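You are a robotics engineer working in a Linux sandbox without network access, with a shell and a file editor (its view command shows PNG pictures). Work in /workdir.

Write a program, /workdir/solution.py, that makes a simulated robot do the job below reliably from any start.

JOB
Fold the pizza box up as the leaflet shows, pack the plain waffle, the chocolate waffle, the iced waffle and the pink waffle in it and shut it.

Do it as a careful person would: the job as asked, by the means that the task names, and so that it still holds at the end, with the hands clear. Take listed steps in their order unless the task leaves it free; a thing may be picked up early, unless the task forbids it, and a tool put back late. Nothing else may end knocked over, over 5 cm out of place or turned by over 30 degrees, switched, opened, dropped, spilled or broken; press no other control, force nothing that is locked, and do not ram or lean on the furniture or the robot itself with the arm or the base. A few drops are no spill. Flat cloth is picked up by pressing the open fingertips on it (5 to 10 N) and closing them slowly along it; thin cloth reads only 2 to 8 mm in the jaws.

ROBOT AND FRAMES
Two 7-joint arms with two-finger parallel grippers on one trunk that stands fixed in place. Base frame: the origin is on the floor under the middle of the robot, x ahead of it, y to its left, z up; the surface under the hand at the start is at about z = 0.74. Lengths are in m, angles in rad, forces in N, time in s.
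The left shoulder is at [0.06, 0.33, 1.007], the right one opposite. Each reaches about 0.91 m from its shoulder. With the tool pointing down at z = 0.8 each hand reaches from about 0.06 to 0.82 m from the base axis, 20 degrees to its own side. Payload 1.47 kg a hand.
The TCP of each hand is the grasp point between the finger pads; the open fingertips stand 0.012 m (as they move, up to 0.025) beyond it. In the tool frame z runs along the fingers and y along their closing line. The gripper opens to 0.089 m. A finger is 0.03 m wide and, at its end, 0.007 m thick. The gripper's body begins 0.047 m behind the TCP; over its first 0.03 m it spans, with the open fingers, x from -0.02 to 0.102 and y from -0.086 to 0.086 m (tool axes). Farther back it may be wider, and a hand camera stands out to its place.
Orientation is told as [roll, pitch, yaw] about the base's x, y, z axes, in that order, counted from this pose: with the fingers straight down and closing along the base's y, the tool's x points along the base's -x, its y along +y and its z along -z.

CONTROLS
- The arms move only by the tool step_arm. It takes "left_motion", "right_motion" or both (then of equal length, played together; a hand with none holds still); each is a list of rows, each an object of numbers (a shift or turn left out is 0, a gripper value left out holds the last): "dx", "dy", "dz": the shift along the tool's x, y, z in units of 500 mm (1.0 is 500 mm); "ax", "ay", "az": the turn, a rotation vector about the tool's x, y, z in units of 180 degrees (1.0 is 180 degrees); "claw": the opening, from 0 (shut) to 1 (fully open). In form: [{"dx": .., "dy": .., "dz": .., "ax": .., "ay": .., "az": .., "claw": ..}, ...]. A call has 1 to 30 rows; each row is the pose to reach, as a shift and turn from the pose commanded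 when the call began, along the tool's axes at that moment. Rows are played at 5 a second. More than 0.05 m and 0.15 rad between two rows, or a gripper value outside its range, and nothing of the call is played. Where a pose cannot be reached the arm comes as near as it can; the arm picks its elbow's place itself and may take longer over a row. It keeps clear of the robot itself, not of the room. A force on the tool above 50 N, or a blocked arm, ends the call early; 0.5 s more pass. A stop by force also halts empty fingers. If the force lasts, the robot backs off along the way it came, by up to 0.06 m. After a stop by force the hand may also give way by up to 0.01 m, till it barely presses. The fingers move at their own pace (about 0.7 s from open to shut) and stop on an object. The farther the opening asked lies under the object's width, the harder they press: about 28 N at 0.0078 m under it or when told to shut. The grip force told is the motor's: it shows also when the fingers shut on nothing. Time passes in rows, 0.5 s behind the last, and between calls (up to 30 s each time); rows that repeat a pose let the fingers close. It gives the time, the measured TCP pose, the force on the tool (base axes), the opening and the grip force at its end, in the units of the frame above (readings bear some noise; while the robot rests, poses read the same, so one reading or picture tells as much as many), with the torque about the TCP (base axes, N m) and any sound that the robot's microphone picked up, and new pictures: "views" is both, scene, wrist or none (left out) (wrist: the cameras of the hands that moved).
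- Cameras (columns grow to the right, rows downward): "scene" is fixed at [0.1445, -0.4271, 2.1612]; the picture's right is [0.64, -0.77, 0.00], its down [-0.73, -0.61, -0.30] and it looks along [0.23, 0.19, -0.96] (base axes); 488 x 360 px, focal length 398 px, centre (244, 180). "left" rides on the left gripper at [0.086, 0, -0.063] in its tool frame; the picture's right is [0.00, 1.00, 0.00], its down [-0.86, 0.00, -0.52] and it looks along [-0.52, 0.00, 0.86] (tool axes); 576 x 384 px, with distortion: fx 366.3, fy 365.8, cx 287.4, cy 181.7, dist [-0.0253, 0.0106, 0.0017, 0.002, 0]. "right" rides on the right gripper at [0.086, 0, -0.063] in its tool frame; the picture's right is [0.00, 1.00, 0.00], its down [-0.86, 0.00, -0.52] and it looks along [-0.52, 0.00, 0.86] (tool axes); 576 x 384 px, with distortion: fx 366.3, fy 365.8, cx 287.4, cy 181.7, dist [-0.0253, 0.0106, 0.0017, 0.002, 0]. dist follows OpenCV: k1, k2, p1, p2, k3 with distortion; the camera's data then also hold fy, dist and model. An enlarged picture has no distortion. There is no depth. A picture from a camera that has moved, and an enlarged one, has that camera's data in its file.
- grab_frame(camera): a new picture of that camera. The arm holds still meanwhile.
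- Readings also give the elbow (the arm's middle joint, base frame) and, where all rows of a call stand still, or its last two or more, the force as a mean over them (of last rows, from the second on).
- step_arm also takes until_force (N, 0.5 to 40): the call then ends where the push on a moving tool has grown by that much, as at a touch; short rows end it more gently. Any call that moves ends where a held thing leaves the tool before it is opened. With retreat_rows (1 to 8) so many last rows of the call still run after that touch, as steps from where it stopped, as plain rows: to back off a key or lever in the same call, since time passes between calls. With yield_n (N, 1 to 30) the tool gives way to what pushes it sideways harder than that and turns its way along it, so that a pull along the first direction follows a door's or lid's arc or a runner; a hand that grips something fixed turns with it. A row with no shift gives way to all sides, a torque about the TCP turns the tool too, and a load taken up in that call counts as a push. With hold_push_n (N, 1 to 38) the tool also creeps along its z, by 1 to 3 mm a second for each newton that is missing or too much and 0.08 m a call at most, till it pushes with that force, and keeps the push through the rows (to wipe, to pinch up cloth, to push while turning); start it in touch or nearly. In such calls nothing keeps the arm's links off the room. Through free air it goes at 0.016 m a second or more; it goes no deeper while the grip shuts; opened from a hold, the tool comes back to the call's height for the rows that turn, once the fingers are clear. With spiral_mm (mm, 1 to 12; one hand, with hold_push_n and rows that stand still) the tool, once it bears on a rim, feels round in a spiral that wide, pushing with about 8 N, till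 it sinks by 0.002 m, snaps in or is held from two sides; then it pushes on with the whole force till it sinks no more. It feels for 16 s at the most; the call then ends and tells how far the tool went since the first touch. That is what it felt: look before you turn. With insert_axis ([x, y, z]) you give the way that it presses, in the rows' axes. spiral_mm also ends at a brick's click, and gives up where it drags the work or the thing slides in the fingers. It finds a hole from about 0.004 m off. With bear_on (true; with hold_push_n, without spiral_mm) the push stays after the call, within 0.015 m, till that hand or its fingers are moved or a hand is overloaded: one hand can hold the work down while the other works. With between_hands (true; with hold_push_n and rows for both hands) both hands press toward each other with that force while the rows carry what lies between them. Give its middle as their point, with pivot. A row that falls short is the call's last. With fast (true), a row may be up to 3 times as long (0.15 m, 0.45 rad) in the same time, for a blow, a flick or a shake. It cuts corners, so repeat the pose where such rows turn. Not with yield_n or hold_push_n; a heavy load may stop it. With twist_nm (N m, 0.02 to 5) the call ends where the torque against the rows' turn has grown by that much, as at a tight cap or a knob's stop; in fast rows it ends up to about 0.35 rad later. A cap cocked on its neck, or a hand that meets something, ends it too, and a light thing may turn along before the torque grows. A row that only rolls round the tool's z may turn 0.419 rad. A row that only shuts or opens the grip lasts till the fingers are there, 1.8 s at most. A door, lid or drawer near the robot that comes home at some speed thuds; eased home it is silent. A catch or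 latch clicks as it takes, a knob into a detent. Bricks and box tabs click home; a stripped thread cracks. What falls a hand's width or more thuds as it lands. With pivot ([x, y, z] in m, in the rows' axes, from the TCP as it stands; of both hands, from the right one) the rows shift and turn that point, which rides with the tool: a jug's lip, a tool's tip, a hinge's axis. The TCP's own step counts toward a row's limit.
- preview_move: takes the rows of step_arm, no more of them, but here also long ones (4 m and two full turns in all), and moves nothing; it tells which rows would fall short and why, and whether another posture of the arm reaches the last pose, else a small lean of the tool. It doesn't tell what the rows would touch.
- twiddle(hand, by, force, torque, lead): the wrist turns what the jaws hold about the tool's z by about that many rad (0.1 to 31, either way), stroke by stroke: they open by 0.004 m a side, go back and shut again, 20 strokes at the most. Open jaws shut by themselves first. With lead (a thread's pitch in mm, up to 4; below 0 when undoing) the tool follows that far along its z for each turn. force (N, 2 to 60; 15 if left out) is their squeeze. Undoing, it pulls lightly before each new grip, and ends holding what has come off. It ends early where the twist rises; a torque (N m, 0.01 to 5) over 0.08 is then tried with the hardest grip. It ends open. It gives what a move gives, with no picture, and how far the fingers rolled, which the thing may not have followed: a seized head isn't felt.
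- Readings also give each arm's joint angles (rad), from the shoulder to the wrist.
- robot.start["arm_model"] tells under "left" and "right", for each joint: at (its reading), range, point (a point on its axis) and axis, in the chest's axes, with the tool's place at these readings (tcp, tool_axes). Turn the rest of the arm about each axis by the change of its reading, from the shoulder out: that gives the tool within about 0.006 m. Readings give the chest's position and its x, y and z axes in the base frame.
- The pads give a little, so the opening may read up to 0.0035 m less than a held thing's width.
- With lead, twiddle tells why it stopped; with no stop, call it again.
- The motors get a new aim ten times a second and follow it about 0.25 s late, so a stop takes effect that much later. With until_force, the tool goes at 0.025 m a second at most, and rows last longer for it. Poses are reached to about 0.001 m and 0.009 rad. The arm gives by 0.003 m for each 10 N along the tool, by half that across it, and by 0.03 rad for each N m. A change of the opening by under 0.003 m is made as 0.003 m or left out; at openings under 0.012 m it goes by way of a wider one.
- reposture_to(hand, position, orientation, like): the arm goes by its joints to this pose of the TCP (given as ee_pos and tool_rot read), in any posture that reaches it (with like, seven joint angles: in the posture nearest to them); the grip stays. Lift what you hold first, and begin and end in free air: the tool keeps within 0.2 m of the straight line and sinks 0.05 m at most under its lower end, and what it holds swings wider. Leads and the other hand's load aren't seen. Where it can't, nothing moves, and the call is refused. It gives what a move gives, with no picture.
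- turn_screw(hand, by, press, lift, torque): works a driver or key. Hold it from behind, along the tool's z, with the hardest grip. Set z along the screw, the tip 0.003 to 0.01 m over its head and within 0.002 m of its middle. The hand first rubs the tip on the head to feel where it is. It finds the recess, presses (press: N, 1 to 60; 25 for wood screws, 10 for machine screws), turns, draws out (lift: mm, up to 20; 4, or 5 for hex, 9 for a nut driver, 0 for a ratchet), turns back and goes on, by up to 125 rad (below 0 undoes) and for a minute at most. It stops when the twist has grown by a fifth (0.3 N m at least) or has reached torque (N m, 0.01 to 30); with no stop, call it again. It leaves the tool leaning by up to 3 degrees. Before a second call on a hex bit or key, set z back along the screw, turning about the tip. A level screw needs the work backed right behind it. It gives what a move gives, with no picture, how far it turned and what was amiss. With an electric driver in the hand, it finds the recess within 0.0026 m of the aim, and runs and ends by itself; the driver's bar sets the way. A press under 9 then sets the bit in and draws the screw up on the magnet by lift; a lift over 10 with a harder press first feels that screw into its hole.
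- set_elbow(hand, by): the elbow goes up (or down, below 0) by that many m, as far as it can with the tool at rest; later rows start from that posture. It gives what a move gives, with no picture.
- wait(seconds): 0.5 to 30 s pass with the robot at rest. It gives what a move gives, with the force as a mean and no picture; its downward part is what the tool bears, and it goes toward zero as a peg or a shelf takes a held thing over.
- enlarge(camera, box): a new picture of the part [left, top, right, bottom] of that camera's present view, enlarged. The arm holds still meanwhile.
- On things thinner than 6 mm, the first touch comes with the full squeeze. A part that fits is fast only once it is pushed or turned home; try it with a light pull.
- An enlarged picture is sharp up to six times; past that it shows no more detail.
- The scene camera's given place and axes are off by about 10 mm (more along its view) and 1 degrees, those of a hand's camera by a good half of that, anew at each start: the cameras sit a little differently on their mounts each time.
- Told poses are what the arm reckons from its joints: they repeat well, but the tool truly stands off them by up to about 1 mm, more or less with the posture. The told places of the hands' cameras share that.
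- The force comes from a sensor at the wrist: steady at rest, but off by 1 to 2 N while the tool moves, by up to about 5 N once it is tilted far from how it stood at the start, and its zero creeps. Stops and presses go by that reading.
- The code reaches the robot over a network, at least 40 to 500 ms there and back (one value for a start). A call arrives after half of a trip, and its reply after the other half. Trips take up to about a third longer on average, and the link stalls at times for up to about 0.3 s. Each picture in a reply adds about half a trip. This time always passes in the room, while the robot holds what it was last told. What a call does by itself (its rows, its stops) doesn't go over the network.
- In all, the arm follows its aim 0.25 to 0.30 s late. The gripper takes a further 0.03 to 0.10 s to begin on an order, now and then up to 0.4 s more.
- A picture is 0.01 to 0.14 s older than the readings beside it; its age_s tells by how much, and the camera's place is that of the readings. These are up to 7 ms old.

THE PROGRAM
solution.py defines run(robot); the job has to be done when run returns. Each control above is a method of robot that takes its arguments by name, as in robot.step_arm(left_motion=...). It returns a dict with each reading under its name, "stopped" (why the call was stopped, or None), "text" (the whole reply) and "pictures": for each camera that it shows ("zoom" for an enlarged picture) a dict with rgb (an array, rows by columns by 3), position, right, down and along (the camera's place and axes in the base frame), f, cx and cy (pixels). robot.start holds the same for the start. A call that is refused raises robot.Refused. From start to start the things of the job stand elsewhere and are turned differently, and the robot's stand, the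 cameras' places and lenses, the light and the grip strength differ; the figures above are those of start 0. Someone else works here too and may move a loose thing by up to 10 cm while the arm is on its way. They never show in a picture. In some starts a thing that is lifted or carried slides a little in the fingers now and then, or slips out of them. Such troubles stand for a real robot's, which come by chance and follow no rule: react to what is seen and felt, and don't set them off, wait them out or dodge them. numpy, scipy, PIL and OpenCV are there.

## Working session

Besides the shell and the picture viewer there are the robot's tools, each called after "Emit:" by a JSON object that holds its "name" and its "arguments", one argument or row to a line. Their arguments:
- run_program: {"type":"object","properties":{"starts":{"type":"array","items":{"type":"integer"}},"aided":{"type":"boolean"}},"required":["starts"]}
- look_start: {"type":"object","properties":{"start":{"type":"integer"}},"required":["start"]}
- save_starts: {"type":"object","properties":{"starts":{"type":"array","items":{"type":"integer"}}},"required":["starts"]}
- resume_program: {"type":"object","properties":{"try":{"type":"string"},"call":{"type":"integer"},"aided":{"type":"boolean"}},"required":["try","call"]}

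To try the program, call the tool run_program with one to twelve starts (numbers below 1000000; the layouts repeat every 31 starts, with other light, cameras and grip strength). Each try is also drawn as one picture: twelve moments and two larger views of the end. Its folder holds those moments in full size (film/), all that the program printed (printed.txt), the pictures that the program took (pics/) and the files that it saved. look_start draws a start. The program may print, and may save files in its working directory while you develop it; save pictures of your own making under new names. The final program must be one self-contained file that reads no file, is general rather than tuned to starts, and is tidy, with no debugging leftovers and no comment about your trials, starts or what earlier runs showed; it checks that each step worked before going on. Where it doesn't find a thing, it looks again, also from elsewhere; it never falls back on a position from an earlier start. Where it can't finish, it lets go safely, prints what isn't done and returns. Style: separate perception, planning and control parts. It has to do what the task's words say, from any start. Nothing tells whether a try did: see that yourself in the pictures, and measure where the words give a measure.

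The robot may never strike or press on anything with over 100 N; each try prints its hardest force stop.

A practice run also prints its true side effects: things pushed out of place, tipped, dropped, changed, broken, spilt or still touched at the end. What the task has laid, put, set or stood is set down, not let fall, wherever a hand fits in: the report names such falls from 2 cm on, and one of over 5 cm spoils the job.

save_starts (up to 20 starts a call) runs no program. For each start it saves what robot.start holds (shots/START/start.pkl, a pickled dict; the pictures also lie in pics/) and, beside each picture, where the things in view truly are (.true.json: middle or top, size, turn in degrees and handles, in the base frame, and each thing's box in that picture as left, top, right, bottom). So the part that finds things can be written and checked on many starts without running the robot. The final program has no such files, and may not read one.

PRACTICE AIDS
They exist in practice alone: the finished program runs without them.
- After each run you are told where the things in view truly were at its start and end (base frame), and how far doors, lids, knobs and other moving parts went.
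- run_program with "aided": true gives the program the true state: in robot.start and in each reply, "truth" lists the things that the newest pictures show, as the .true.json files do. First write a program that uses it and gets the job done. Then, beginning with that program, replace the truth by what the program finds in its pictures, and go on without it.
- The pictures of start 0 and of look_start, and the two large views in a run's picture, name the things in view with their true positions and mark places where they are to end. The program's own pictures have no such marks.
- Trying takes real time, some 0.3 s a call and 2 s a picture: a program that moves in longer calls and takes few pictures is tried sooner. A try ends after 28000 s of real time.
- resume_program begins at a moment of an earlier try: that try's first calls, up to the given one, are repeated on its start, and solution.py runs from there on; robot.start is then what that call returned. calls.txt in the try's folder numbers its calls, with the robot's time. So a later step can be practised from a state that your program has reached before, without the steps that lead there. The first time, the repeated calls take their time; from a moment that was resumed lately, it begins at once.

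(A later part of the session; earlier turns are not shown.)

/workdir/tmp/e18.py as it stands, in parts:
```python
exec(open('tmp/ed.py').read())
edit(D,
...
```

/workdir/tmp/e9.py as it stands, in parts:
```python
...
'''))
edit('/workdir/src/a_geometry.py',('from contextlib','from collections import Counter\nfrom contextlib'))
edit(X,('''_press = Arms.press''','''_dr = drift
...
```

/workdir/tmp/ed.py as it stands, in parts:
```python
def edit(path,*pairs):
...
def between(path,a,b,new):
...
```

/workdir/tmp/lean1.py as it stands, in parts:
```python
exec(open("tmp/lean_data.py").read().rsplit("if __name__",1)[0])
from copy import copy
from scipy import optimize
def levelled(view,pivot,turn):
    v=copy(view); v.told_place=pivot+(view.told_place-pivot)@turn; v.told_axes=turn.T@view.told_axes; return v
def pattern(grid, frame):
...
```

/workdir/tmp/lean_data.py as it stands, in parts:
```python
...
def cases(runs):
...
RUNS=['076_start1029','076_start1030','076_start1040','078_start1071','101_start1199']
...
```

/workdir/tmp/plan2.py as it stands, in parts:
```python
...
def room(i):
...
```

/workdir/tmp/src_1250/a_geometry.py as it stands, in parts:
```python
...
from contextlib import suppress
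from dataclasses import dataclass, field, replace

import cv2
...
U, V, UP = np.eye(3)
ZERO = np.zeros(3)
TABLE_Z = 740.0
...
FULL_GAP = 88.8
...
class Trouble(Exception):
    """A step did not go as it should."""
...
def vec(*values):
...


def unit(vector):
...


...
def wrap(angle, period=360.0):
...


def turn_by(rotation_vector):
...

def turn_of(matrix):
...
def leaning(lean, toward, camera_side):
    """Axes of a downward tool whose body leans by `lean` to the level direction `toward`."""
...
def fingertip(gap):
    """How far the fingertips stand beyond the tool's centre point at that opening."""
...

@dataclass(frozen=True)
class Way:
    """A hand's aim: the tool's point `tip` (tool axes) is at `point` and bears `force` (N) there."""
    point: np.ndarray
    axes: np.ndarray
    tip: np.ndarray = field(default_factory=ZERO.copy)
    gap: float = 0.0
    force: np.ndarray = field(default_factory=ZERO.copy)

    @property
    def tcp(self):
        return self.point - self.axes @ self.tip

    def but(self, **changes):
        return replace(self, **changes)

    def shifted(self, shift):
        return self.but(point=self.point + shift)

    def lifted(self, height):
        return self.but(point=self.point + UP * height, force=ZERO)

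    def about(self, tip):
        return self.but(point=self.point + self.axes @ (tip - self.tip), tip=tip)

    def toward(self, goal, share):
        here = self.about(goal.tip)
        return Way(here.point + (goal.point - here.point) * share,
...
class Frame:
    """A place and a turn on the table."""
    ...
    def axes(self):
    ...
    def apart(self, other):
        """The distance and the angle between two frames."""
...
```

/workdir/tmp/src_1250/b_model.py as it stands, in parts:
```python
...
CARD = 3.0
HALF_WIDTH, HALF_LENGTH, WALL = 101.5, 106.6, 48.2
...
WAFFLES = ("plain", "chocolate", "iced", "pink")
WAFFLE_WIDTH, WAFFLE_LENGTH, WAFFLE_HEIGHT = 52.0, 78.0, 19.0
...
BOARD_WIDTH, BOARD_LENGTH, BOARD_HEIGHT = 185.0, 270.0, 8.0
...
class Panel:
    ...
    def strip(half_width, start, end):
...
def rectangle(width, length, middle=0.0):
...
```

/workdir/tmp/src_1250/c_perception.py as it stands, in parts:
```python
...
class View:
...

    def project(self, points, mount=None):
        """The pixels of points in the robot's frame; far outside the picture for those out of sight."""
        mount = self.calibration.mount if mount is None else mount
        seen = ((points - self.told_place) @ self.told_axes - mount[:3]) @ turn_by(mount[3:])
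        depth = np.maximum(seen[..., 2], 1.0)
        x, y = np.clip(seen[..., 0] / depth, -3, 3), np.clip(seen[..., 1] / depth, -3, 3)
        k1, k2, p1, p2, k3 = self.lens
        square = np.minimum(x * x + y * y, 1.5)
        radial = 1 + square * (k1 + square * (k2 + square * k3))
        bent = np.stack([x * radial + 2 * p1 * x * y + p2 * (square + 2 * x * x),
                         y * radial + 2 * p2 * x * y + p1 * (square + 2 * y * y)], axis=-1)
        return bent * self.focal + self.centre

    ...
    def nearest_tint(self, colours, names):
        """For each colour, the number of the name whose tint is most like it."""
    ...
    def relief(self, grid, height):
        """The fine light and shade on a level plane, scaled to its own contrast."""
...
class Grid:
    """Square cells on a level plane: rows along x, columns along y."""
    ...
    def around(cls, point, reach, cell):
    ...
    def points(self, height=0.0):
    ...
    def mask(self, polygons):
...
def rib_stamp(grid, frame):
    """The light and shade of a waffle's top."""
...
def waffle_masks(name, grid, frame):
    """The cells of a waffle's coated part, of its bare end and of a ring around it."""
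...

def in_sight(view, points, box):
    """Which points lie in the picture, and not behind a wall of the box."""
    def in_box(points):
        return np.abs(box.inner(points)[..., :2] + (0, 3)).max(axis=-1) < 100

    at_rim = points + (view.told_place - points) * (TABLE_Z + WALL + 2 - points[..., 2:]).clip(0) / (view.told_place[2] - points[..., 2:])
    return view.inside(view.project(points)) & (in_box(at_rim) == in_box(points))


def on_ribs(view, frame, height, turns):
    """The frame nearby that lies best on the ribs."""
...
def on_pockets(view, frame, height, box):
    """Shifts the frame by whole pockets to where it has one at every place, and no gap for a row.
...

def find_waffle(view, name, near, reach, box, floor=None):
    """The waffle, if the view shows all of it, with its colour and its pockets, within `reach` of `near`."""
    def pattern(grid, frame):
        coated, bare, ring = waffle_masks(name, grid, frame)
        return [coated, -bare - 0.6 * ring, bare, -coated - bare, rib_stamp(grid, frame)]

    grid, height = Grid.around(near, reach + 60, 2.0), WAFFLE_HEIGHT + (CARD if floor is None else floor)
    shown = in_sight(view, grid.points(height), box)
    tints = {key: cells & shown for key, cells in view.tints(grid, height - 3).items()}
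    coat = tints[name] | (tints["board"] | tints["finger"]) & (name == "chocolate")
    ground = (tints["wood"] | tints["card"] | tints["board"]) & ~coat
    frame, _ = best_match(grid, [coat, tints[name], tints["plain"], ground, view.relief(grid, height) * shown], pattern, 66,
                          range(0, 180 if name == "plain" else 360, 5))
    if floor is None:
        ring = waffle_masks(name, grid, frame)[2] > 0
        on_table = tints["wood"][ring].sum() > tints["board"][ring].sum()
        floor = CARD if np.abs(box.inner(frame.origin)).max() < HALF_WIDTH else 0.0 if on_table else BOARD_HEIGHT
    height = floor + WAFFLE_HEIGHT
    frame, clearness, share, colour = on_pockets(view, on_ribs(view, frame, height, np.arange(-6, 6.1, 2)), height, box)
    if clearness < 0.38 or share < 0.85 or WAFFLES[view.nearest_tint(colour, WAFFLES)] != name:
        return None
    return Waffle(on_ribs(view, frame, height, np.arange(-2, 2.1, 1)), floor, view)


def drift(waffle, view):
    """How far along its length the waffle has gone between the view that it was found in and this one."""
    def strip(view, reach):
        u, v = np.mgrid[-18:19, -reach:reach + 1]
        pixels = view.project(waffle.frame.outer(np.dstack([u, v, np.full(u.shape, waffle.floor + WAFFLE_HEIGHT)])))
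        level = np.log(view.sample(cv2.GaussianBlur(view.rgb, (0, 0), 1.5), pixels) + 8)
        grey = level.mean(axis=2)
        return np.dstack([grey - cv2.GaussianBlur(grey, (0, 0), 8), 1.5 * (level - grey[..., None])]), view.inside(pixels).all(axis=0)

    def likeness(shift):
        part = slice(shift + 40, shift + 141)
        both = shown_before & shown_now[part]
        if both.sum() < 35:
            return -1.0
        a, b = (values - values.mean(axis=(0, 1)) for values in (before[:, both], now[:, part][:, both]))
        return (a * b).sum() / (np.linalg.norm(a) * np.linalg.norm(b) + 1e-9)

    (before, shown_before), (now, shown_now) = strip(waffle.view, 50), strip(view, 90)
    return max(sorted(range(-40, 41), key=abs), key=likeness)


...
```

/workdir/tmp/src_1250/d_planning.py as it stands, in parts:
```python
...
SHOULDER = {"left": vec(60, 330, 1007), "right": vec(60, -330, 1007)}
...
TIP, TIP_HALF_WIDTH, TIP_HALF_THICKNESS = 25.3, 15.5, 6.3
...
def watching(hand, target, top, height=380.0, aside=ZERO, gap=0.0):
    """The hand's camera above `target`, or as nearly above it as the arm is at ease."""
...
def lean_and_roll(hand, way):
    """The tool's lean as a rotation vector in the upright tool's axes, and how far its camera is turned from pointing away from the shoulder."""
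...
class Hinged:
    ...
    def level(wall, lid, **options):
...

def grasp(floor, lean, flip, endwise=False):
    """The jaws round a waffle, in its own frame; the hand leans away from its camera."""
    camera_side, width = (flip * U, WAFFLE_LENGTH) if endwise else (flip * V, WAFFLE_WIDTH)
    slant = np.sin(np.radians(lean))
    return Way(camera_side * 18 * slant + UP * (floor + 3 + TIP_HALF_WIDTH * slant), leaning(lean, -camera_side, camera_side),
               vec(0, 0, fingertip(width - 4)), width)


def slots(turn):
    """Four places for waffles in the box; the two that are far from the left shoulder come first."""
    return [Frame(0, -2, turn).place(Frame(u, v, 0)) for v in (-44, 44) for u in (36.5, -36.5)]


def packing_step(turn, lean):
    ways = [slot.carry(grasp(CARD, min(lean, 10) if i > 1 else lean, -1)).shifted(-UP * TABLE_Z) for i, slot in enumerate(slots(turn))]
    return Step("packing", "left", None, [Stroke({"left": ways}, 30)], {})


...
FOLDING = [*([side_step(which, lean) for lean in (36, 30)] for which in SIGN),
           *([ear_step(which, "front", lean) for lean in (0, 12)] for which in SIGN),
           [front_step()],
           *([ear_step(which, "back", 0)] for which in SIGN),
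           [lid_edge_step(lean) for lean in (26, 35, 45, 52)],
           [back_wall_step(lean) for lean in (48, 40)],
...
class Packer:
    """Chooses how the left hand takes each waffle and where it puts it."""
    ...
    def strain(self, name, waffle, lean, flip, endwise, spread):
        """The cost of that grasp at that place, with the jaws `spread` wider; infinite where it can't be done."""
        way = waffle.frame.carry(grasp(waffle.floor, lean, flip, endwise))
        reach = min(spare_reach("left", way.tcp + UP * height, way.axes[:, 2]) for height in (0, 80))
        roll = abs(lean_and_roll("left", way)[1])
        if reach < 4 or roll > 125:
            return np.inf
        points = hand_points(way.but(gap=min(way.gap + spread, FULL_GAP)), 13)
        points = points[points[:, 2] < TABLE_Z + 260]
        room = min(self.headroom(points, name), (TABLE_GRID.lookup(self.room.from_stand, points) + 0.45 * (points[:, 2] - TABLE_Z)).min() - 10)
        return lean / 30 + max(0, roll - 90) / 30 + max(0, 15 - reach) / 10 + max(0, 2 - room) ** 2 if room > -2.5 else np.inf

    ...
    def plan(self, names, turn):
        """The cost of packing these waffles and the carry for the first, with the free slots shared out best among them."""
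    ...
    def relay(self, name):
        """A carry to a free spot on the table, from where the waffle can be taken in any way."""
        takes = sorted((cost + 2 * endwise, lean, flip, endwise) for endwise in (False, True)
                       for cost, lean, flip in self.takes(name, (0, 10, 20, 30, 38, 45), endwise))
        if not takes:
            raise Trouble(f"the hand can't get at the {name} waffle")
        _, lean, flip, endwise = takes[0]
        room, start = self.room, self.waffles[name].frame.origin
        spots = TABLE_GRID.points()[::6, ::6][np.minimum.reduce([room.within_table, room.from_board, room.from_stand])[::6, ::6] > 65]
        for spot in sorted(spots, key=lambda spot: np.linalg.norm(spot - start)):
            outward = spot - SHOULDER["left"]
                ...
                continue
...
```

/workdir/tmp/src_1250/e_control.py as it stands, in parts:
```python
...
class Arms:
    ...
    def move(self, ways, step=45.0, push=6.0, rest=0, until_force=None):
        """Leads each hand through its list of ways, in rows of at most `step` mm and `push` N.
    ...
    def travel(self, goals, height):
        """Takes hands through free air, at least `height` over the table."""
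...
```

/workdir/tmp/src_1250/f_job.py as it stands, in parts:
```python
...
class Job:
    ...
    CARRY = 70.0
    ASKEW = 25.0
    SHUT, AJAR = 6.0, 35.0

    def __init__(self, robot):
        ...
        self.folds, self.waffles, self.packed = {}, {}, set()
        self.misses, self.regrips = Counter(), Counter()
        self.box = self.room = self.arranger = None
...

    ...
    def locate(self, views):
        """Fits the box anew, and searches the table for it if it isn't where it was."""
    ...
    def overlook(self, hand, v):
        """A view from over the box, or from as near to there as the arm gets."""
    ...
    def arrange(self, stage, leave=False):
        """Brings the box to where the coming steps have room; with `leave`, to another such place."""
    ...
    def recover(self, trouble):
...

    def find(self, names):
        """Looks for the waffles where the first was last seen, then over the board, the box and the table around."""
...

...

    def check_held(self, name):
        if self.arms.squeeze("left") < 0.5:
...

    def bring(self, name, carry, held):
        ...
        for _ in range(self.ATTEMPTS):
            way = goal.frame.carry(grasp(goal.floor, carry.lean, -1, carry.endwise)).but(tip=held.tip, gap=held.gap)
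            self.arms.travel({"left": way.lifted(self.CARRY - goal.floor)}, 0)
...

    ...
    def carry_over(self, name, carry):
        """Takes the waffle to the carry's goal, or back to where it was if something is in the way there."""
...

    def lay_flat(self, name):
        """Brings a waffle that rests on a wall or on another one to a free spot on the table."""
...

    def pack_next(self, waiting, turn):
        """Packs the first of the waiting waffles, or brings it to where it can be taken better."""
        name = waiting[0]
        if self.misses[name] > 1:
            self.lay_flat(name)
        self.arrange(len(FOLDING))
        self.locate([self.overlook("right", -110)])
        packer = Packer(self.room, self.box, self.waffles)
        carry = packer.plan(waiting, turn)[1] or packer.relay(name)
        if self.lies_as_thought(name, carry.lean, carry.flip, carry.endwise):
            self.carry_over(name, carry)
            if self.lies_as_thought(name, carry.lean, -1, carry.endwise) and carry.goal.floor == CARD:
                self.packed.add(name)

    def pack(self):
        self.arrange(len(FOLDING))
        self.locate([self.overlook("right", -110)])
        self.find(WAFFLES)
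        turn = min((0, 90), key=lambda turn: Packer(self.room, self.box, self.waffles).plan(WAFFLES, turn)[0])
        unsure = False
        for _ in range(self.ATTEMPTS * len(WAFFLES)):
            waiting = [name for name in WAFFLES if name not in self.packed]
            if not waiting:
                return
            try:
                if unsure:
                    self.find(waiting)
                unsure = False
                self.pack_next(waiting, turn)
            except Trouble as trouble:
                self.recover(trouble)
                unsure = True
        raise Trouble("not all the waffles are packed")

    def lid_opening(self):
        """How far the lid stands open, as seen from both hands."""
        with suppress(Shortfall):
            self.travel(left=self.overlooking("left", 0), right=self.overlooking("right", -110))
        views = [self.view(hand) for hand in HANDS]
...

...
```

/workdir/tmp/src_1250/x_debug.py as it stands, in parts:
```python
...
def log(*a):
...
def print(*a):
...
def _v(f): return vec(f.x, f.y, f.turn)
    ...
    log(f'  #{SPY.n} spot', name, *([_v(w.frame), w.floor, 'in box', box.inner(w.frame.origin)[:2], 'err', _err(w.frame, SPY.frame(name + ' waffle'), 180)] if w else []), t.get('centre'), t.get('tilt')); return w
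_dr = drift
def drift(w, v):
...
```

```bash
cd /workdir; python3 - <<'EOF'
exec(open('tmp/ed.py').read())
A='/workdir/src/a_geometry.py'
edit(A,("from dataclasses import dataclass, field, replace\n","from copy import copy\nfrom dataclasses import dataclass, field, replace\nfrom functools import cache\n"))
s=open(A).read().rstrip('\n')+'''


@dataclass(frozen=True)
class Tilt:
    """A turn about a point, which takes a level thing to where it leans."""
    pivot: np.ndarray
    turn: np.ndarray

    @property
    def angle(self):
        return np.linalg.norm(turn_of(self.turn))

    def outer(self, points):
        return (points - self.pivot) @ self.turn.T + self.pivot

    def inner(self, points):
        return (points - self.pivot) @ self.turn + self.pivot

    def carry(self, way):
        return way.but(point=self.outer(way.point), axes=self.turn @ way.axes)


LEVEL = Tilt(ZERO, np.eye(3))


'''
open(A,'w').write(s)
edit(C,('''    def project(self, points, mount=None):''','''    def levelled(self, tilt):
        """The same picture, taken as if the world were turned so that what has that tilt lay level."""
        view = copy(self)
        view.told_place, view.told_axes = tilt.inner(self.told_place), tilt.turn.T @ self.told_axes
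        return view

    def project(self, points, mount=None):'''))
between(C,'@dataclass(frozen=True)\nclass Waffle:','def in_sight','''def coat(name, tints):
    """The cells that may show that waffle's coat; chocolate in the shade looks grey."""
    return tints[name] | (tints["board"] | tints["finger"]) & (name == "chocolate")


@dataclass(frozen=True)
class Waffle:
    """Where a waffle lies, how high its underside is over the table, how it is tilted from there, and the view that showed it."""
    frame: Frame
    floor: float
    tilt: Tilt = LEVEL
    view: View = None


''')
between(C,'def find_waffle(','def drift(','''def match_waffle(view, name, near, reach, box, height):
    """Where within `reach` of `near` the view is most like that waffle's top: how much so, the frame, and whether wood surrounds it."""
    def pattern(grid, frame):
        coated, bare, ring = waffle_masks(name, grid, frame)
        return [coated, -bare - 0.6 * ring, bare, -coated - bare, rib_stamp(grid, frame)]

    grid = Grid.around(near, reach + 60, 2.0)
    shown = in_sight(view, grid.points(height), box)
    tints = {key: cells & shown for key, cells in view.tints(grid, height - 3).items()}
    ground = (tints["wood"] | tints["card"] | tints["board"]) & ~coat(name, tints)
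    layers = [coat(name, tints), tints[name], tints["plain"], ground, view.relief(grid, height) * shown]
    frame, likeness = best_match(grid, layers, pattern, 66, range(0, 180 if name == "plain" else 360, 5))
    ring = waffle_masks(name, grid, frame)[2] > 0
    return likeness, frame, tints["wood"][ring].sum() > tints["board"][ring].sum()


def find_waffle(view, name, near, reach, box, floor=None):
    """The waffle, if the view shows all of it lying level, with its colour and its pockets, within `reach` of `near`."""
    _, frame, on_table = match_waffle(view, name, near, reach, box, WAFFLE_HEIGHT + (CARD if floor is None else floor))
    if floor is None:
        floor = CARD if np.abs(box.inner(frame.origin)).max() < HALF_WIDTH else 0.0 if on_table else BOARD_HEIGHT
    height = floor + WAFFLE_HEIGHT
    frame, clearness, share, colour = on_pockets(view, on_ribs(view, frame, height, np.arange(-6, 6.1, 2)), height, box)
    if clearness < 0.38 or share < 0.85 or WAFFLES[view.nearest_tint(colour, WAFFLES)] != name:
        return None
    return Waffle(on_ribs(view, frame, height, np.arange(-2, 2.1, 1)), floor, view=view)


def find_leaning(views, name, near):
    """The waffle close to `near`, however it leans: on the plane where the views agree best on its ribs and its colour."""
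    @cache
    def pattern(grid, frame):
        return [grid.mask([frame.outer(rectangle(WAFFLE_WIDTH, WAFFLE_LENGTH))]), 3 * rib_stamp(grid, frame)]

    def layers(view, grid, height):
        tints = view.tints(grid, height)
        return np.array([coat(name, tints) + 0.5 * (name != "plain") * tints["plain"], view.relief(grid, height)])

    def trial(middle, slope, turns, reach):
        tilt, grid, height = Tilt(middle, turn_by((*slope, 0))), Grid.around(middle, reach + 48, 2.0), middle[2] - TABLE_Z
        levelled = [view.levelled(tilt) for view in views]
        weights = [max(unit(view.told_place - middle)[2] - 0.3, 0) for view in levelled]
        merged = sum(weight * layers(view, grid, height) for view, weight in zip(levelled, weights)) / (sum(weights) + 0.1)
        frame, likeness = best_match(grid, merged, pattern, 48, turns, within=reach)
        return likeness, tilt.outer(frame.outer(UP * height)), slope, frame.turn

    def best(middle, heights, slopes, turns, reach):
        return max((trial(middle + UP * height, slope, turns, reach) for height in heights for slope in slopes), key=lambda found: found[0])

    steps = np.array(list(itertools.product(range(-3, 4), repeat=2)))
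    sizes = np.linalg.norm(steps, axis=1)
    _, top, slope, turn = best(vec(*near[:2], TABLE_Z), (22, 34, 46, 58), 15 * steps[sizes < 3.7], range(0, 180, 6), 36)
    likeness, top, slope, turn = best(top, range(-9, 10, 3), slope + 5 * steps[sizes < 2.3], turn + np.arange(-6, 7, 2), 8)
    if likeness < 0.75:
        return None
    return Waffle(Frame(*top[:2], turn), top[2] - TABLE_Z - WAFFLE_HEIGHT, Tilt(top, turn_by((*slope, 0))))


''')
edit(C,('strip(waffle.view, 50), strip(view, 90)','strip(waffle.view, 50), strip(view.levelled(waffle.tilt), 90)'))

between(D,'def grasp(floor','def slots(','''def grasp(waffle, lean, flip, endwise=False, above=0.0):
    """The jaws round the waffle, or so far above it; the hand leans away from its camera."""
    camera_side, width = (flip * U, WAFFLE_LENGTH) if endwise else (flip * V, WAFFLE_WIDTH)
    slant = np.sin(np.radians(lean))
    way = Way(camera_side * 18 * slant + UP * (waffle.floor + above + 3 + TIP_HALF_WIDTH * slant),
              leaning(lean, -camera_side, camera_side), vec(0, 0, fingertip(width - 4)), width)
    return waffle.tilt.carry(waffle.frame.carry(way))


''')
edit(D,('slot.carry(grasp(CARD, min(lean, 10) if i > 1 else lean, -1))','grasp(Waffle(slot, CARD), min(lean, 10) if i > 1 else lean, -1)'),
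 ('''        way = waffle.frame.carry(grasp(waffle.floor, lean, flip, endwise))
''','''        way = grasp(waffle, lean, flip, endwise)
'''),
 ('''        roll = abs(lean_and_roll("left", way)[1])
        if reach < 4 or roll > 125:
''','''        slant, roll = map(np.linalg.norm, lean_and_roll("left", way))
        if reach < 4 or roll > 125 or slant > 48:
'''),
 ('return lean / 30 + max(0, roll - 90)','return slant / 30 + max(0, roll - 90)'))

between(F,'    def find(self, names):','    def check_held(','''    def watch(self, point, aside=(0, 0)):
        """A view of the point from the left hand, which stands off from over it by `aside`: away from its shoulder, and to the left."""
        outward = unit((point - SHOULDER["left"]) * (1, 1, 0))
        shift = aside[0] * outward + aside[1] * np.cross(UP, outward)
        with suppress(Shortfall):
            self.travel(left=watching("left", point - outward * 30, outward, 330, shift, FULL_GAP))
        return self.view("left")

    def find(self, names):
        """Looks for the waffles where the first was last seen, then over the board, the box and the table around.

        The result is where the first one is, or else what is most like it.
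        """
        board, box = self.room.board.origin, self.box.origin
        missing, matches = list(names), []
        last = [self.waffles[name].frame.origin for name in names[:1] if name in self.waffles]
        for point in last + [board, box, (board + box) / 2, board + V * 150, board + U * 120, box + V * 200]:
            view = self.watch(point)
            seen = {name: find_waffle(view, name, point, 220, self.box) for name in missing}
            self.waffles.update({name: waffle for name, waffle in seen.items() if waffle})
            missing = [name for name in missing if not seen[name]]
            if not missing:
                break
            if names[0] in missing:
                matches.append(match_waffle(view, names[0], point, 220, self.box, 2 * WAFFLE_HEIGHT))
        return max(matches, key=lambda match: match[0])[1] if names[0] in missing else self.waffles[names[0]].frame

    def study(self, names):
        """Finds the waffles anew, and looks at the first from all round, since it may lean on something."""
        name, near = names[0], self.find(names).origin
        views = [self.watch(near, aside) for aside in ((0, 130), (80, 0), (0, -130), (-80, 0))]
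        waffle = find_leaning(views, name, near)
        if not waffle:
            raise Trouble(f"the {name} waffle isn't to be seen")
        if waffle.tilt.angle < 9 and waffle.floor < WAFFLE_HEIGHT - 3:
            waffle = next(filter(None, (find_waffle(view, name, waffle.frame.origin, 30, self.box) for view in views)), waffle)
        self.waffles[name] = waffle

    def lies_as_thought(self, name, lean, flip, endwise):
        """Hovers over the waffle, notes exactly where it lies and tells whether it was thought to lie there."""
        waffle = self.waffles[name]
        self.travel(left=grasp(waffle, lean, flip, endwise, self.HOVER).but(gap=FULL_GAP))
        seen = find_waffle(self.view("left").levelled(waffle.tilt), name, waffle.frame.origin, 30, self.box, waffle.floor)
        turn = seen and wrap(seen.frame.turn - waffle.frame.turn, 180)
        as_thought = seen and seen.frame.apart(waffle.frame)[0] < 11 and abs(turn) < 12
        if not seen or not as_thought and waffle.floor != CARD:
            raise Trouble(f"the {name} waffle isn't where it was")
        self.waffles[name] = replace(waffle, frame=replace(seen.frame, turn=waffle.frame.turn + turn), view=seen.view)
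        return as_thought

    def take(self, name, carry):
        """Grips the waffle softly and lifts it; gives the way in which it was gripped."""
        waffle = self.waffles[name]
        grip, upward = grasp(waffle, carry.lean, carry.flip, carry.endwise), waffle.tilt.turn @ UP
        opened = grip.but(gap=min(grip.gap + Packer.APPROACH, FULL_GAP))
        self.arms.move({"left": [opened.shifted(24 * upward)]}, 20)
        if self.arms.move({"left": [opened]}, 2, until_force=3):
            rise = (self.arms.way["left"].tcp - grip.tcp) @ upward
            if rise > BOARD_HEIGHT:
                raise Trouble(f"a finger met something beside the {name} waffle")
            grip = grip.but(tip=grip.tip - grip.axes.T @ upward * (rise + 1.5))
        for squeeze in (5, 8.2):
            held = grip.but(gap=grip.gap - squeeze)
            self.arms.move({"left": [held]}, rest=2)
            if self.arms.squeeze("left") > 1.5:
                break
        if self.regrips[name] < 2 and abs(drift(waffle, self.view("left"))) > 7:
            self.regrips[name] += 1
            raise Trouble(f"the {name} waffle isn't held by its middle")
        self.holding = True
        self.arms.move({"left": [held.shifted(10 * upward), held.lifted(self.CARRY - min(waffle.floor, BOARD_HEIGHT))]}, 12)
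        self.check_held(name)
        return held

''')
edit(F,('way = goal.frame.carry(grasp(goal.floor, carry.lean, -1, carry.endwise)).but(','way = grasp(goal, carry.lean, -1, carry.endwise).but('),
 ("    ASKEW = 25.0\n",""),("self.misses, self.regrips = Counter(), Counter()","self.regrips = Counter()"))
between(F,'    def lay_flat(','    def lid_opening(','''    def pack_next(self, waiting, turn):
        """Packs the first of the waiting waffles, or brings it to where it can be taken better."""
        name = waiting[0]
        self.arrange(len(FOLDING))
        self.locate([self.overlook("right", -110)])
        packer = Packer(self.room, self.box, self.waffles)
        carry = packer.plan([name for name in waiting if name in self.waffles], turn)[1] or packer.relay(name)
        if not carry:
            if self.waffles[name].floor != CARD:
                raise Trouble(f"the hand can't get at the {name} waffle")
            self.packed.add(name)
        elif self.lies_as_thought(name, carry.lean, carry.flip, carry.endwise):
            self.carry_over(name, carry)
            if self.lies_as_thought(name, carry.lean, -1, carry.endwise) and carry.goal.floor == CARD:
                self.packed.add(name)

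    def pack(self):
        self.arrange(len(FOLDING))
        self.locate([self.overlook("right", -110)])
        self.find(WAFFLES)
        packer = Packer(self.room, self.box, self.waffles)
        turn = min((0, 90), key=lambda turn: packer.plan(list(self.waffles), turn)[0] if self.waffles else 0)
        unsure = False
        for _ in range(self.ATTEMPTS * len(WAFFLES)):
            waiting = [name for name in WAFFLES if name not in self.packed]
            if not waiting:
                return
            try:
                if unsure or waiting[0] not in self.waffles:
                    self.study(waiting)
                unsure = False
                self.pack_next(waiting, turn)
            except Trouble as trouble:
                self.recover(trouble)
                unsure = True
        raise Trouble("not all the waffles are packed")

''')
edit(D,('''"""A carry to a free spot on the table, from where the waffle can be taken in any way."""''','''"""A carry to a free spot on the table, from where the waffle can be taken in any way; None if it can't be got at."""'''),
 ('''            raise Trouble(f"the hand can't get at the {name} waffle")
''','''            return None
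'''))
edit(X,('''_dr = drift''','''_fl = find_leaning
def find_leaning(views, name, near):
    t0 = _time.process_time(); w = _fl(views, name, near); t = SPY.truth.get(name + ' waffle', {})
    log(f'  #{SPY.n} study', name, near[:2], *([_v(w.frame), round(w.floor), turn_of(w.tilt.turn)[:2], 'centre', w.tilt.pivot - 9.5 * w.tilt.turn[:, 2]] if w else []), t.get('centre'), t.get('yaw'), t.get('tilt'), f'{_time.process_time() - t0:.0f}s'); return w
_dr = drift'''))
EOF
./b.sh; cat > tmp/lean2.py <<'EOF'
exec(open("tmp/lean_data.py").read().rsplit("if __name__",1)[0])
_bm=best_match; top=[0]
def best_match(*a,**k):
    r=_bm(*a,**k); top[0]=max(top[0],r[1]); return r
rng=np.random.default_rng(0)
for r,name,c,tilt,box,views in cases(RUNS):
    far=[v for v in views if v.told_place[2]-c[2]>200 and v.n!=405]; vs=far[:4] if len(far)>1 else views
    m=max((match_waffle(v,name,c+vec(60,40,0),220,box,38) for v in vs),key=lambda m:m[0])
    for near in (m[1].origin, c+vec(0,-110,0) if '1199' in r else c+vec(130,0,0)):
        t0=time.time(); top[0]=0; w=find_leaning(vs,name,near)
        print(r,name,tilt,(near-c)[:2],'%.0fs'%(time.time()-t0),'score %.2f'%top[0],w and (round(w.tilt.angle),w.frame.turn,w.tilt.pivot-9.5*w.tilt.turn[:,2]-c))
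EOF
python3 tmp/lean2.py
```

```text
076_start1029 iced 40 [-6.  2.] 14s score 1.09 (41, np.int64(76), array([ 1.61,  0.6 , -0.87]))
076_start1029 iced 40 [130.   0.] 14s score 0.26 None
076_start1030 pink 15 [8. 2.] 13s score 1.26 (16, np.int64(74), array([ 0.81,  0.57, -1.  ]))
076_start1030 pink 15 [130.   0.] 14s score 0.44 None
076_start1040 pink 39 [-102.   -6.] 18s score 0.80 (0, np.int64(90), array([-112. ,    0. ,  -22.5]))
076_start1040 pink 39 [130.   0.] 17s score 0.30 None
078_start1071 plain 37 [-4.  2.] 17s score 1.35 (35, np.int64(84), array([-0.34,  1.23, -2.58]))
078_start1071 plain 37 [130.   0.] 17s score 0.37 None
101_start1199 plain 40 [-2.  0.] 17s score 1.28 (40, np.int64(40), array([-1.24, -1.86, -0.49]))
101_start1199 plain 40 [   0. -110.] 16s score 0.46 None
101_start1199 plain 39 [-2.  0.] 16s score 1.27 (40, np.int64(38), array([-1.24, -1.86,  0.51]))
101_start1199 plain 39 [   0. -110.] 17s score 0.58 None
```

```bash
cd /workdir; ls; wc -l src/*.py; cat b.sh mk.sh; cat tmp/ed.py
```

```text
__pycache__
b.sh
dev
last.sh
mk.sh
pics
runs
short.sh
shots
solution.py
src
start0
tmp
   183 src/a_geometry.py
   100 src/b_model.py
   472 src/c_perception.py
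   637 src/d_planning.py
   238 src/e_control.py
   444 src/f_job.py
    29 src/t_survey.py
   114 src/x_debug.py
  2217 total
#!/bin/bash
# usage: b.sh [python statements appended]
cd /workdir; cat src/[a-f]_*.py src/x_debug.py > solution.py; for a in "$@"; do echo "$a" >> solution.py; done; python3 -m py_compile solution.py
#!/bin/bash
cd /workdir; cat "$@" > solution.py; python3 -m py_compile solution.py
def edit(path,*pairs):
    s=open(path).read()
    for a,b in pairs:
        assert s.count(a)==1,(path,s.count(a),a[:60]); s=s.replace(a,b)
    open(path,'w').write(s)
def between(path,a,b,new):
    s=open(path).read(); i=s.index(a); j=s.index(b,i) if b else len(s); open(path,'w').write(s[:i]+new+s[j:])
C,D,E,F,X=('/workdir/src/'+n+'.py' for n in ('c_perception','d_planning','e_control','f_job','x_debug'))
```

```bash
cd /workdir; cat src/a_geometry.py src/b_model.py
```

```text
"""Folds the pizza box as its leaflet shows, packs the four waffles in it and shuts it.

Lengths are in mm and angles in degrees, except where the robot itself is addressed.
The box's frame lies on the table under the middle of its base: v points to the front wall,
u across it (away from the robot). The parts: geometry, perception, planning, control, job.
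"""
import itertools
import re
from collections import Counter
from contextlib import suppress
from copy import copy
from dataclasses import dataclass, field, replace
from functools import cache

import cv2
import numpy as np
from scipy import ndimage
from scipy.spatial.transform import Rotation

# ======================================================================== geometry

U, V, UP = np.eye(3)
ZERO = np.zeros(3)
TABLE_Z = 740.0
HANDS = ("left", "right")
OTHER = {"left": "right", "right": "left"}
SIDE = {"left": 1, "right": -1}
FULL_GAP = 88.8
FINGERS_DOWN = np.diag([-1.0, 1.0, -1.0])


class Trouble(Exception):
    """A step did not go as it should."""


class Shortfall(Trouble):
    """An arm could not reach its aim, though nothing stopped it."""


def vec(*values):
    return np.array(values, float)


def unit(vector):
    return np.asarray(vector, float) / np.linalg.norm(vector)


def heading(angle):
    """The plane unit vector at that angle."""
    return vec(np.cos(np.radians(angle)), np.sin(np.radians(angle)))


def angle_of(vector):
    return np.degrees(np.arctan2(vector[1], vector[0]))


def wrap(angle, period=360.0):
    return (angle + period / 2) % period - period / 2


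def turn_by(rotation_vector):
    return Rotation.from_rotvec(rotation_vector, degrees=True).as_matrix()


def turn_of(matrix):
    return Rotation.from_matrix(matrix).as_rotvec(degrees=True)


def tool_axes(along, camera_side):
    """Axes of a tool whose fingers point `along` and whose camera stands out to `camera_side`."""
    z = unit(along)
    x = unit(camera_side - z * (camera_side @ z))
    return np.column_stack([x, np.cross(z, x), z])


def leaning(lean, toward, camera_side):
    """Axes of a downward tool whose body leans by `lean` to the level direction `toward`."""
    return tool_axes(-UP - np.tan(np.radians(lean)) * toward, camera_side)


def fingertip(gap):
    """How far the fingertips stand beyond the tool's centre point at that opening."""
    return np.sqrt(55.0 ** 2 - (gap / 2 - 9.0) ** 2) - 29.3


@dataclass(frozen=True)
class Way:
    """A hand's aim: the tool's point `tip` (tool axes) is at `point` and bears `force` (N) there."""
    point: np.ndarray
    axes: np.ndarray
    tip: np.ndarray = field(default_factory=ZERO.copy)
    gap: float = 0.0
    force: np.ndarray = field(default_factory=ZERO.copy)

    @property
    def tcp(self):
        return self.point - self.axes @ self.tip

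    def but(self, **changes):
        return replace(self, **changes)

    def shifted(self, shift):
        return self.but(point=self.point + shift)

    def lifted(self, height):
        return self.but(point=self.point + UP * height, force=ZERO)

    def about(self, tip):
        return self.but(point=self.point + self.axes @ (tip - self.tip), tip=tip)

    def toward(self, goal, share):
        here = self.about(goal.tip)
        return Way(here.point + (goal.point - here.point) * share,
                   here.axes @ turn_by(turn_of(here.axes.T @ goal.axes) * share), goal.tip,
                   here.gap + (goal.gap - here.gap) * share, here.force + (goal.force - here.force) * share)


@dataclass(frozen=True)
class Frame:
    """A place and a turn on the table."""
    x: float
    y: float
    turn: float

    @property
    def origin(self):
        return vec(self.x, self.y, TABLE_Z)

    @property
    def axes(self):
        cos, sin = heading(self.turn)
        return np.array([[cos, -sin, 0], [sin, cos, 0], [0, 0, 1]])

    def outer(self, points):
        return points @ self.axes.T + self.origin

    def inner(self, points):
        return (points - self.origin) @ self.axes

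    def carry(self, way):
        """The same way, told in the robot's frame."""
        return way.but(point=self.outer(way.point), axes=self.axes @ way.axes, force=self.axes @ way.force)

    def place(self, inner):
        """A frame that is given within this one, told in the robot's frame."""
        return Frame(*self.outer(vec(inner.x, inner.y, 0))[:2], self.turn + inner.turn)

    def within(self, outer):
        """This frame, told within another."""
        return Frame(*outer.inner(self.origin)[:2], self.turn - outer.turn)

    def toward(self, goal, share):
        return Frame(self.x + (goal.x - self.x) * share, self.y + (goal.y - self.y) * share,
                     self.turn + wrap(goal.turn - self.turn) * share)

    def apart(self, other):
        """The distance and the angle between two frames."""
        return np.hypot(self.x - other.x, self.y - other.y), abs(wrap(self.turn - other.turn))


@dataclass(frozen=True)
class Tilt:
    """A turn about a point, which takes a level thing to where it leans."""
    pivot: np.ndarray
    turn: np.ndarray

    @property
    def angle(self):
        return np.linalg.norm(turn_of(self.turn))

    def outer(self, points):
        return (points - self.pivot) @ self.turn.T + self.pivot

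    def inner(self, points):
        return (points - self.pivot) @ self.turn + self.pivot

    def carry(self, way):
        return way.but(point=self.outer(way.point), axes=self.turn @ way.axes)


LEVEL = Tilt(ZERO, np.eye(3))


# The blank, as it lies flat: creases and cut edges.
CARD = 3.0
HALF_WIDTH, HALF_LENGTH, WALL = 101.5, 106.6, 48.2
EAR_CREASE = 103.0
WALL_TOP, INNER_WALL = 6.7, 46.3
LID_HALF_WIDTH, LID_LENGTH, WING, FLAP = 97.2, 202.8, 39.7, 39.0
INNER_CREASE = HALF_LENGTH + WALL + WALL_TOP
LID_CREASE = -HALF_LENGTH - WALL
FLAP_CREASE = LID_CREASE - LID_LENGTH

# A waffle has three by five pockets; a topping leaves one end row bare. Its frame has u across it and v along it.
WAFFLES = ("plain", "chocolate", "iced", "pink")
WAFFLE_WIDTH, WAFFLE_LENGTH, WAFFLE_HEIGHT = 52.0, 78.0, 19.0
POCKET_PITCH = vec(16.0, 14.8)
BOARD_WIDTH, BOARD_LENGTH, BOARD_HEIGHT = 185.0, 270.0, 8.0


@dataclass(frozen=True)
class Panel:
    """A piece of the blank: what it hangs on, a point of that crease, the way out from it, its outline."""
    parent: str
    crease: tuple
    outward: np.ndarray
    outline: list


def _panels():
    def mirrored(half):
        return half + [(-u, v) for u, v in reversed(half)]

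    def strip(half_width, start, end):
        return mirrored([(half_width, start), (half_width, end)])

    inner_end = INNER_CREASE + INNER_WALL
    panels = {
        "base": Panel("", (0, 0), V, strip(HALF_WIDTH, -HALF_LENGTH, HALF_LENGTH)),
        "front wall": Panel("base", (0, HALF_LENGTH), V, strip(HALF_WIDTH, HALF_LENGTH, HALF_LENGTH + WALL)),
        "wall top": Panel("front wall", (0, HALF_LENGTH + WALL), V, strip(99, HALF_LENGTH + WALL, INNER_CREASE)),
        "inner wall": Panel("wall top", (0, INNER_CREASE), V, mirrored(
            [(99, INNER_CREASE), (96, inner_end), (73, inner_end), (70, inner_end + 3), (41, inner_end + 3), (38, inner_end)])),
        "back wall": Panel("base", (0, -HALF_LENGTH), -V, strip(HALF_WIDTH, LID_CREASE, -HALF_LENGTH)),
        "lid": Panel("back wall", (0, LID_CREASE), -V, strip(LID_HALF_WIDTH, FLAP_CREASE, LID_CREASE)),
        "flap": Panel("lid", (0, FLAP_CREASE), -V, mirrored([(92, FLAP_CREASE), (80, FLAP_CREASE - FLAP)])),
    }
    rim = HALF_WIDTH + WALL
    for name, s in (("far", 1), ("near", -1)):
        def sided(outline):
            return [(s * u, v) for u, v in outline]

        panels[name + " side"] = Panel("base", (s * HALF_WIDTH, 0), s * U, sided(
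            [(HALF_WIDTH, -EAR_CREASE), (rim, -EAR_CREASE), (rim, EAR_CREASE), (HALF_WIDTH, EAR_CREASE)]))
        for end, t, tip in ((" front ear", 1, 163.6), (" back ear", -1, 159.0)):
            panels[name + end] = Panel(name + " side", (0, t * EAR_CREASE), t * V, sided(
                [(103, t * EAR_CREASE), (148, t * EAR_CREASE), (148, t * (tip - 20)), (138, t * tip), (103, t * tip)]))
        panels[name + " wing"] = Panel("lid", (s * LID_HALF_WIDTH, 0), s * U, sided(
            [(LID_HALF_WIDTH, -160), (109, -164.5), (119.5, -175.5), (LID_HALF_WIDTH + WING, -205.5),
             (LID_HALF_WIDTH + WING, -335), (LID_HALF_WIDTH, -350.8)]))
    return panels


PANELS = _panels()


def placements(folds):
    """Each panel's turn and shift from its flat place, for the given crease angles."""
    placed = {"": (np.eye(3), ZERO)}
    for name, panel in PANELS.items():
        turn, shift = placed[panel.parent]
        if folds.get(name):
            pivot = vec(*panel.crease, CARD / 2)
            own = turn_by(np.cross(panel.outward, UP) * folds[name])
            turn, shift = turn @ own, turn @ (pivot - own @ pivot) + shift
        placed[name] = turn, shift
    return placed


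def at_height(outline, height):
    return np.column_stack([np.asarray(outline, float), np.full(len(outline), float(height))])


def rectangle(width, length, middle=0.0):
    return at_height([(a * width / 2, middle + b * length / 2) for a, b in ((1, 1), (-1, 1), (-1, -1), (1, -1))], 0)


def faces(folds):
    """Both faces of every panel, as polygons in the box's frame."""
    placed = placements(folds)
    return [at_height(panel.outline, z) @ placed[name][0].T + placed[name][1] for name, panel in PANELS.items() for z in (0, CARD)]


def along_outline(outline, spacing):
    """Points along a polygon, clear of its corners, and the direction at each."""
    points, directions = [], []
    for start, end in zip(np.array(outline, float), np.roll(outline, -1, axis=0)):
        count = int(np.linalg.norm(end - start) // spacing)
        points += [start + (end - start) * (k + 0.5) / count for k in range(count)]
        directions += [unit(end - start)] * count
    return np.array(points), np.array(directions)
```

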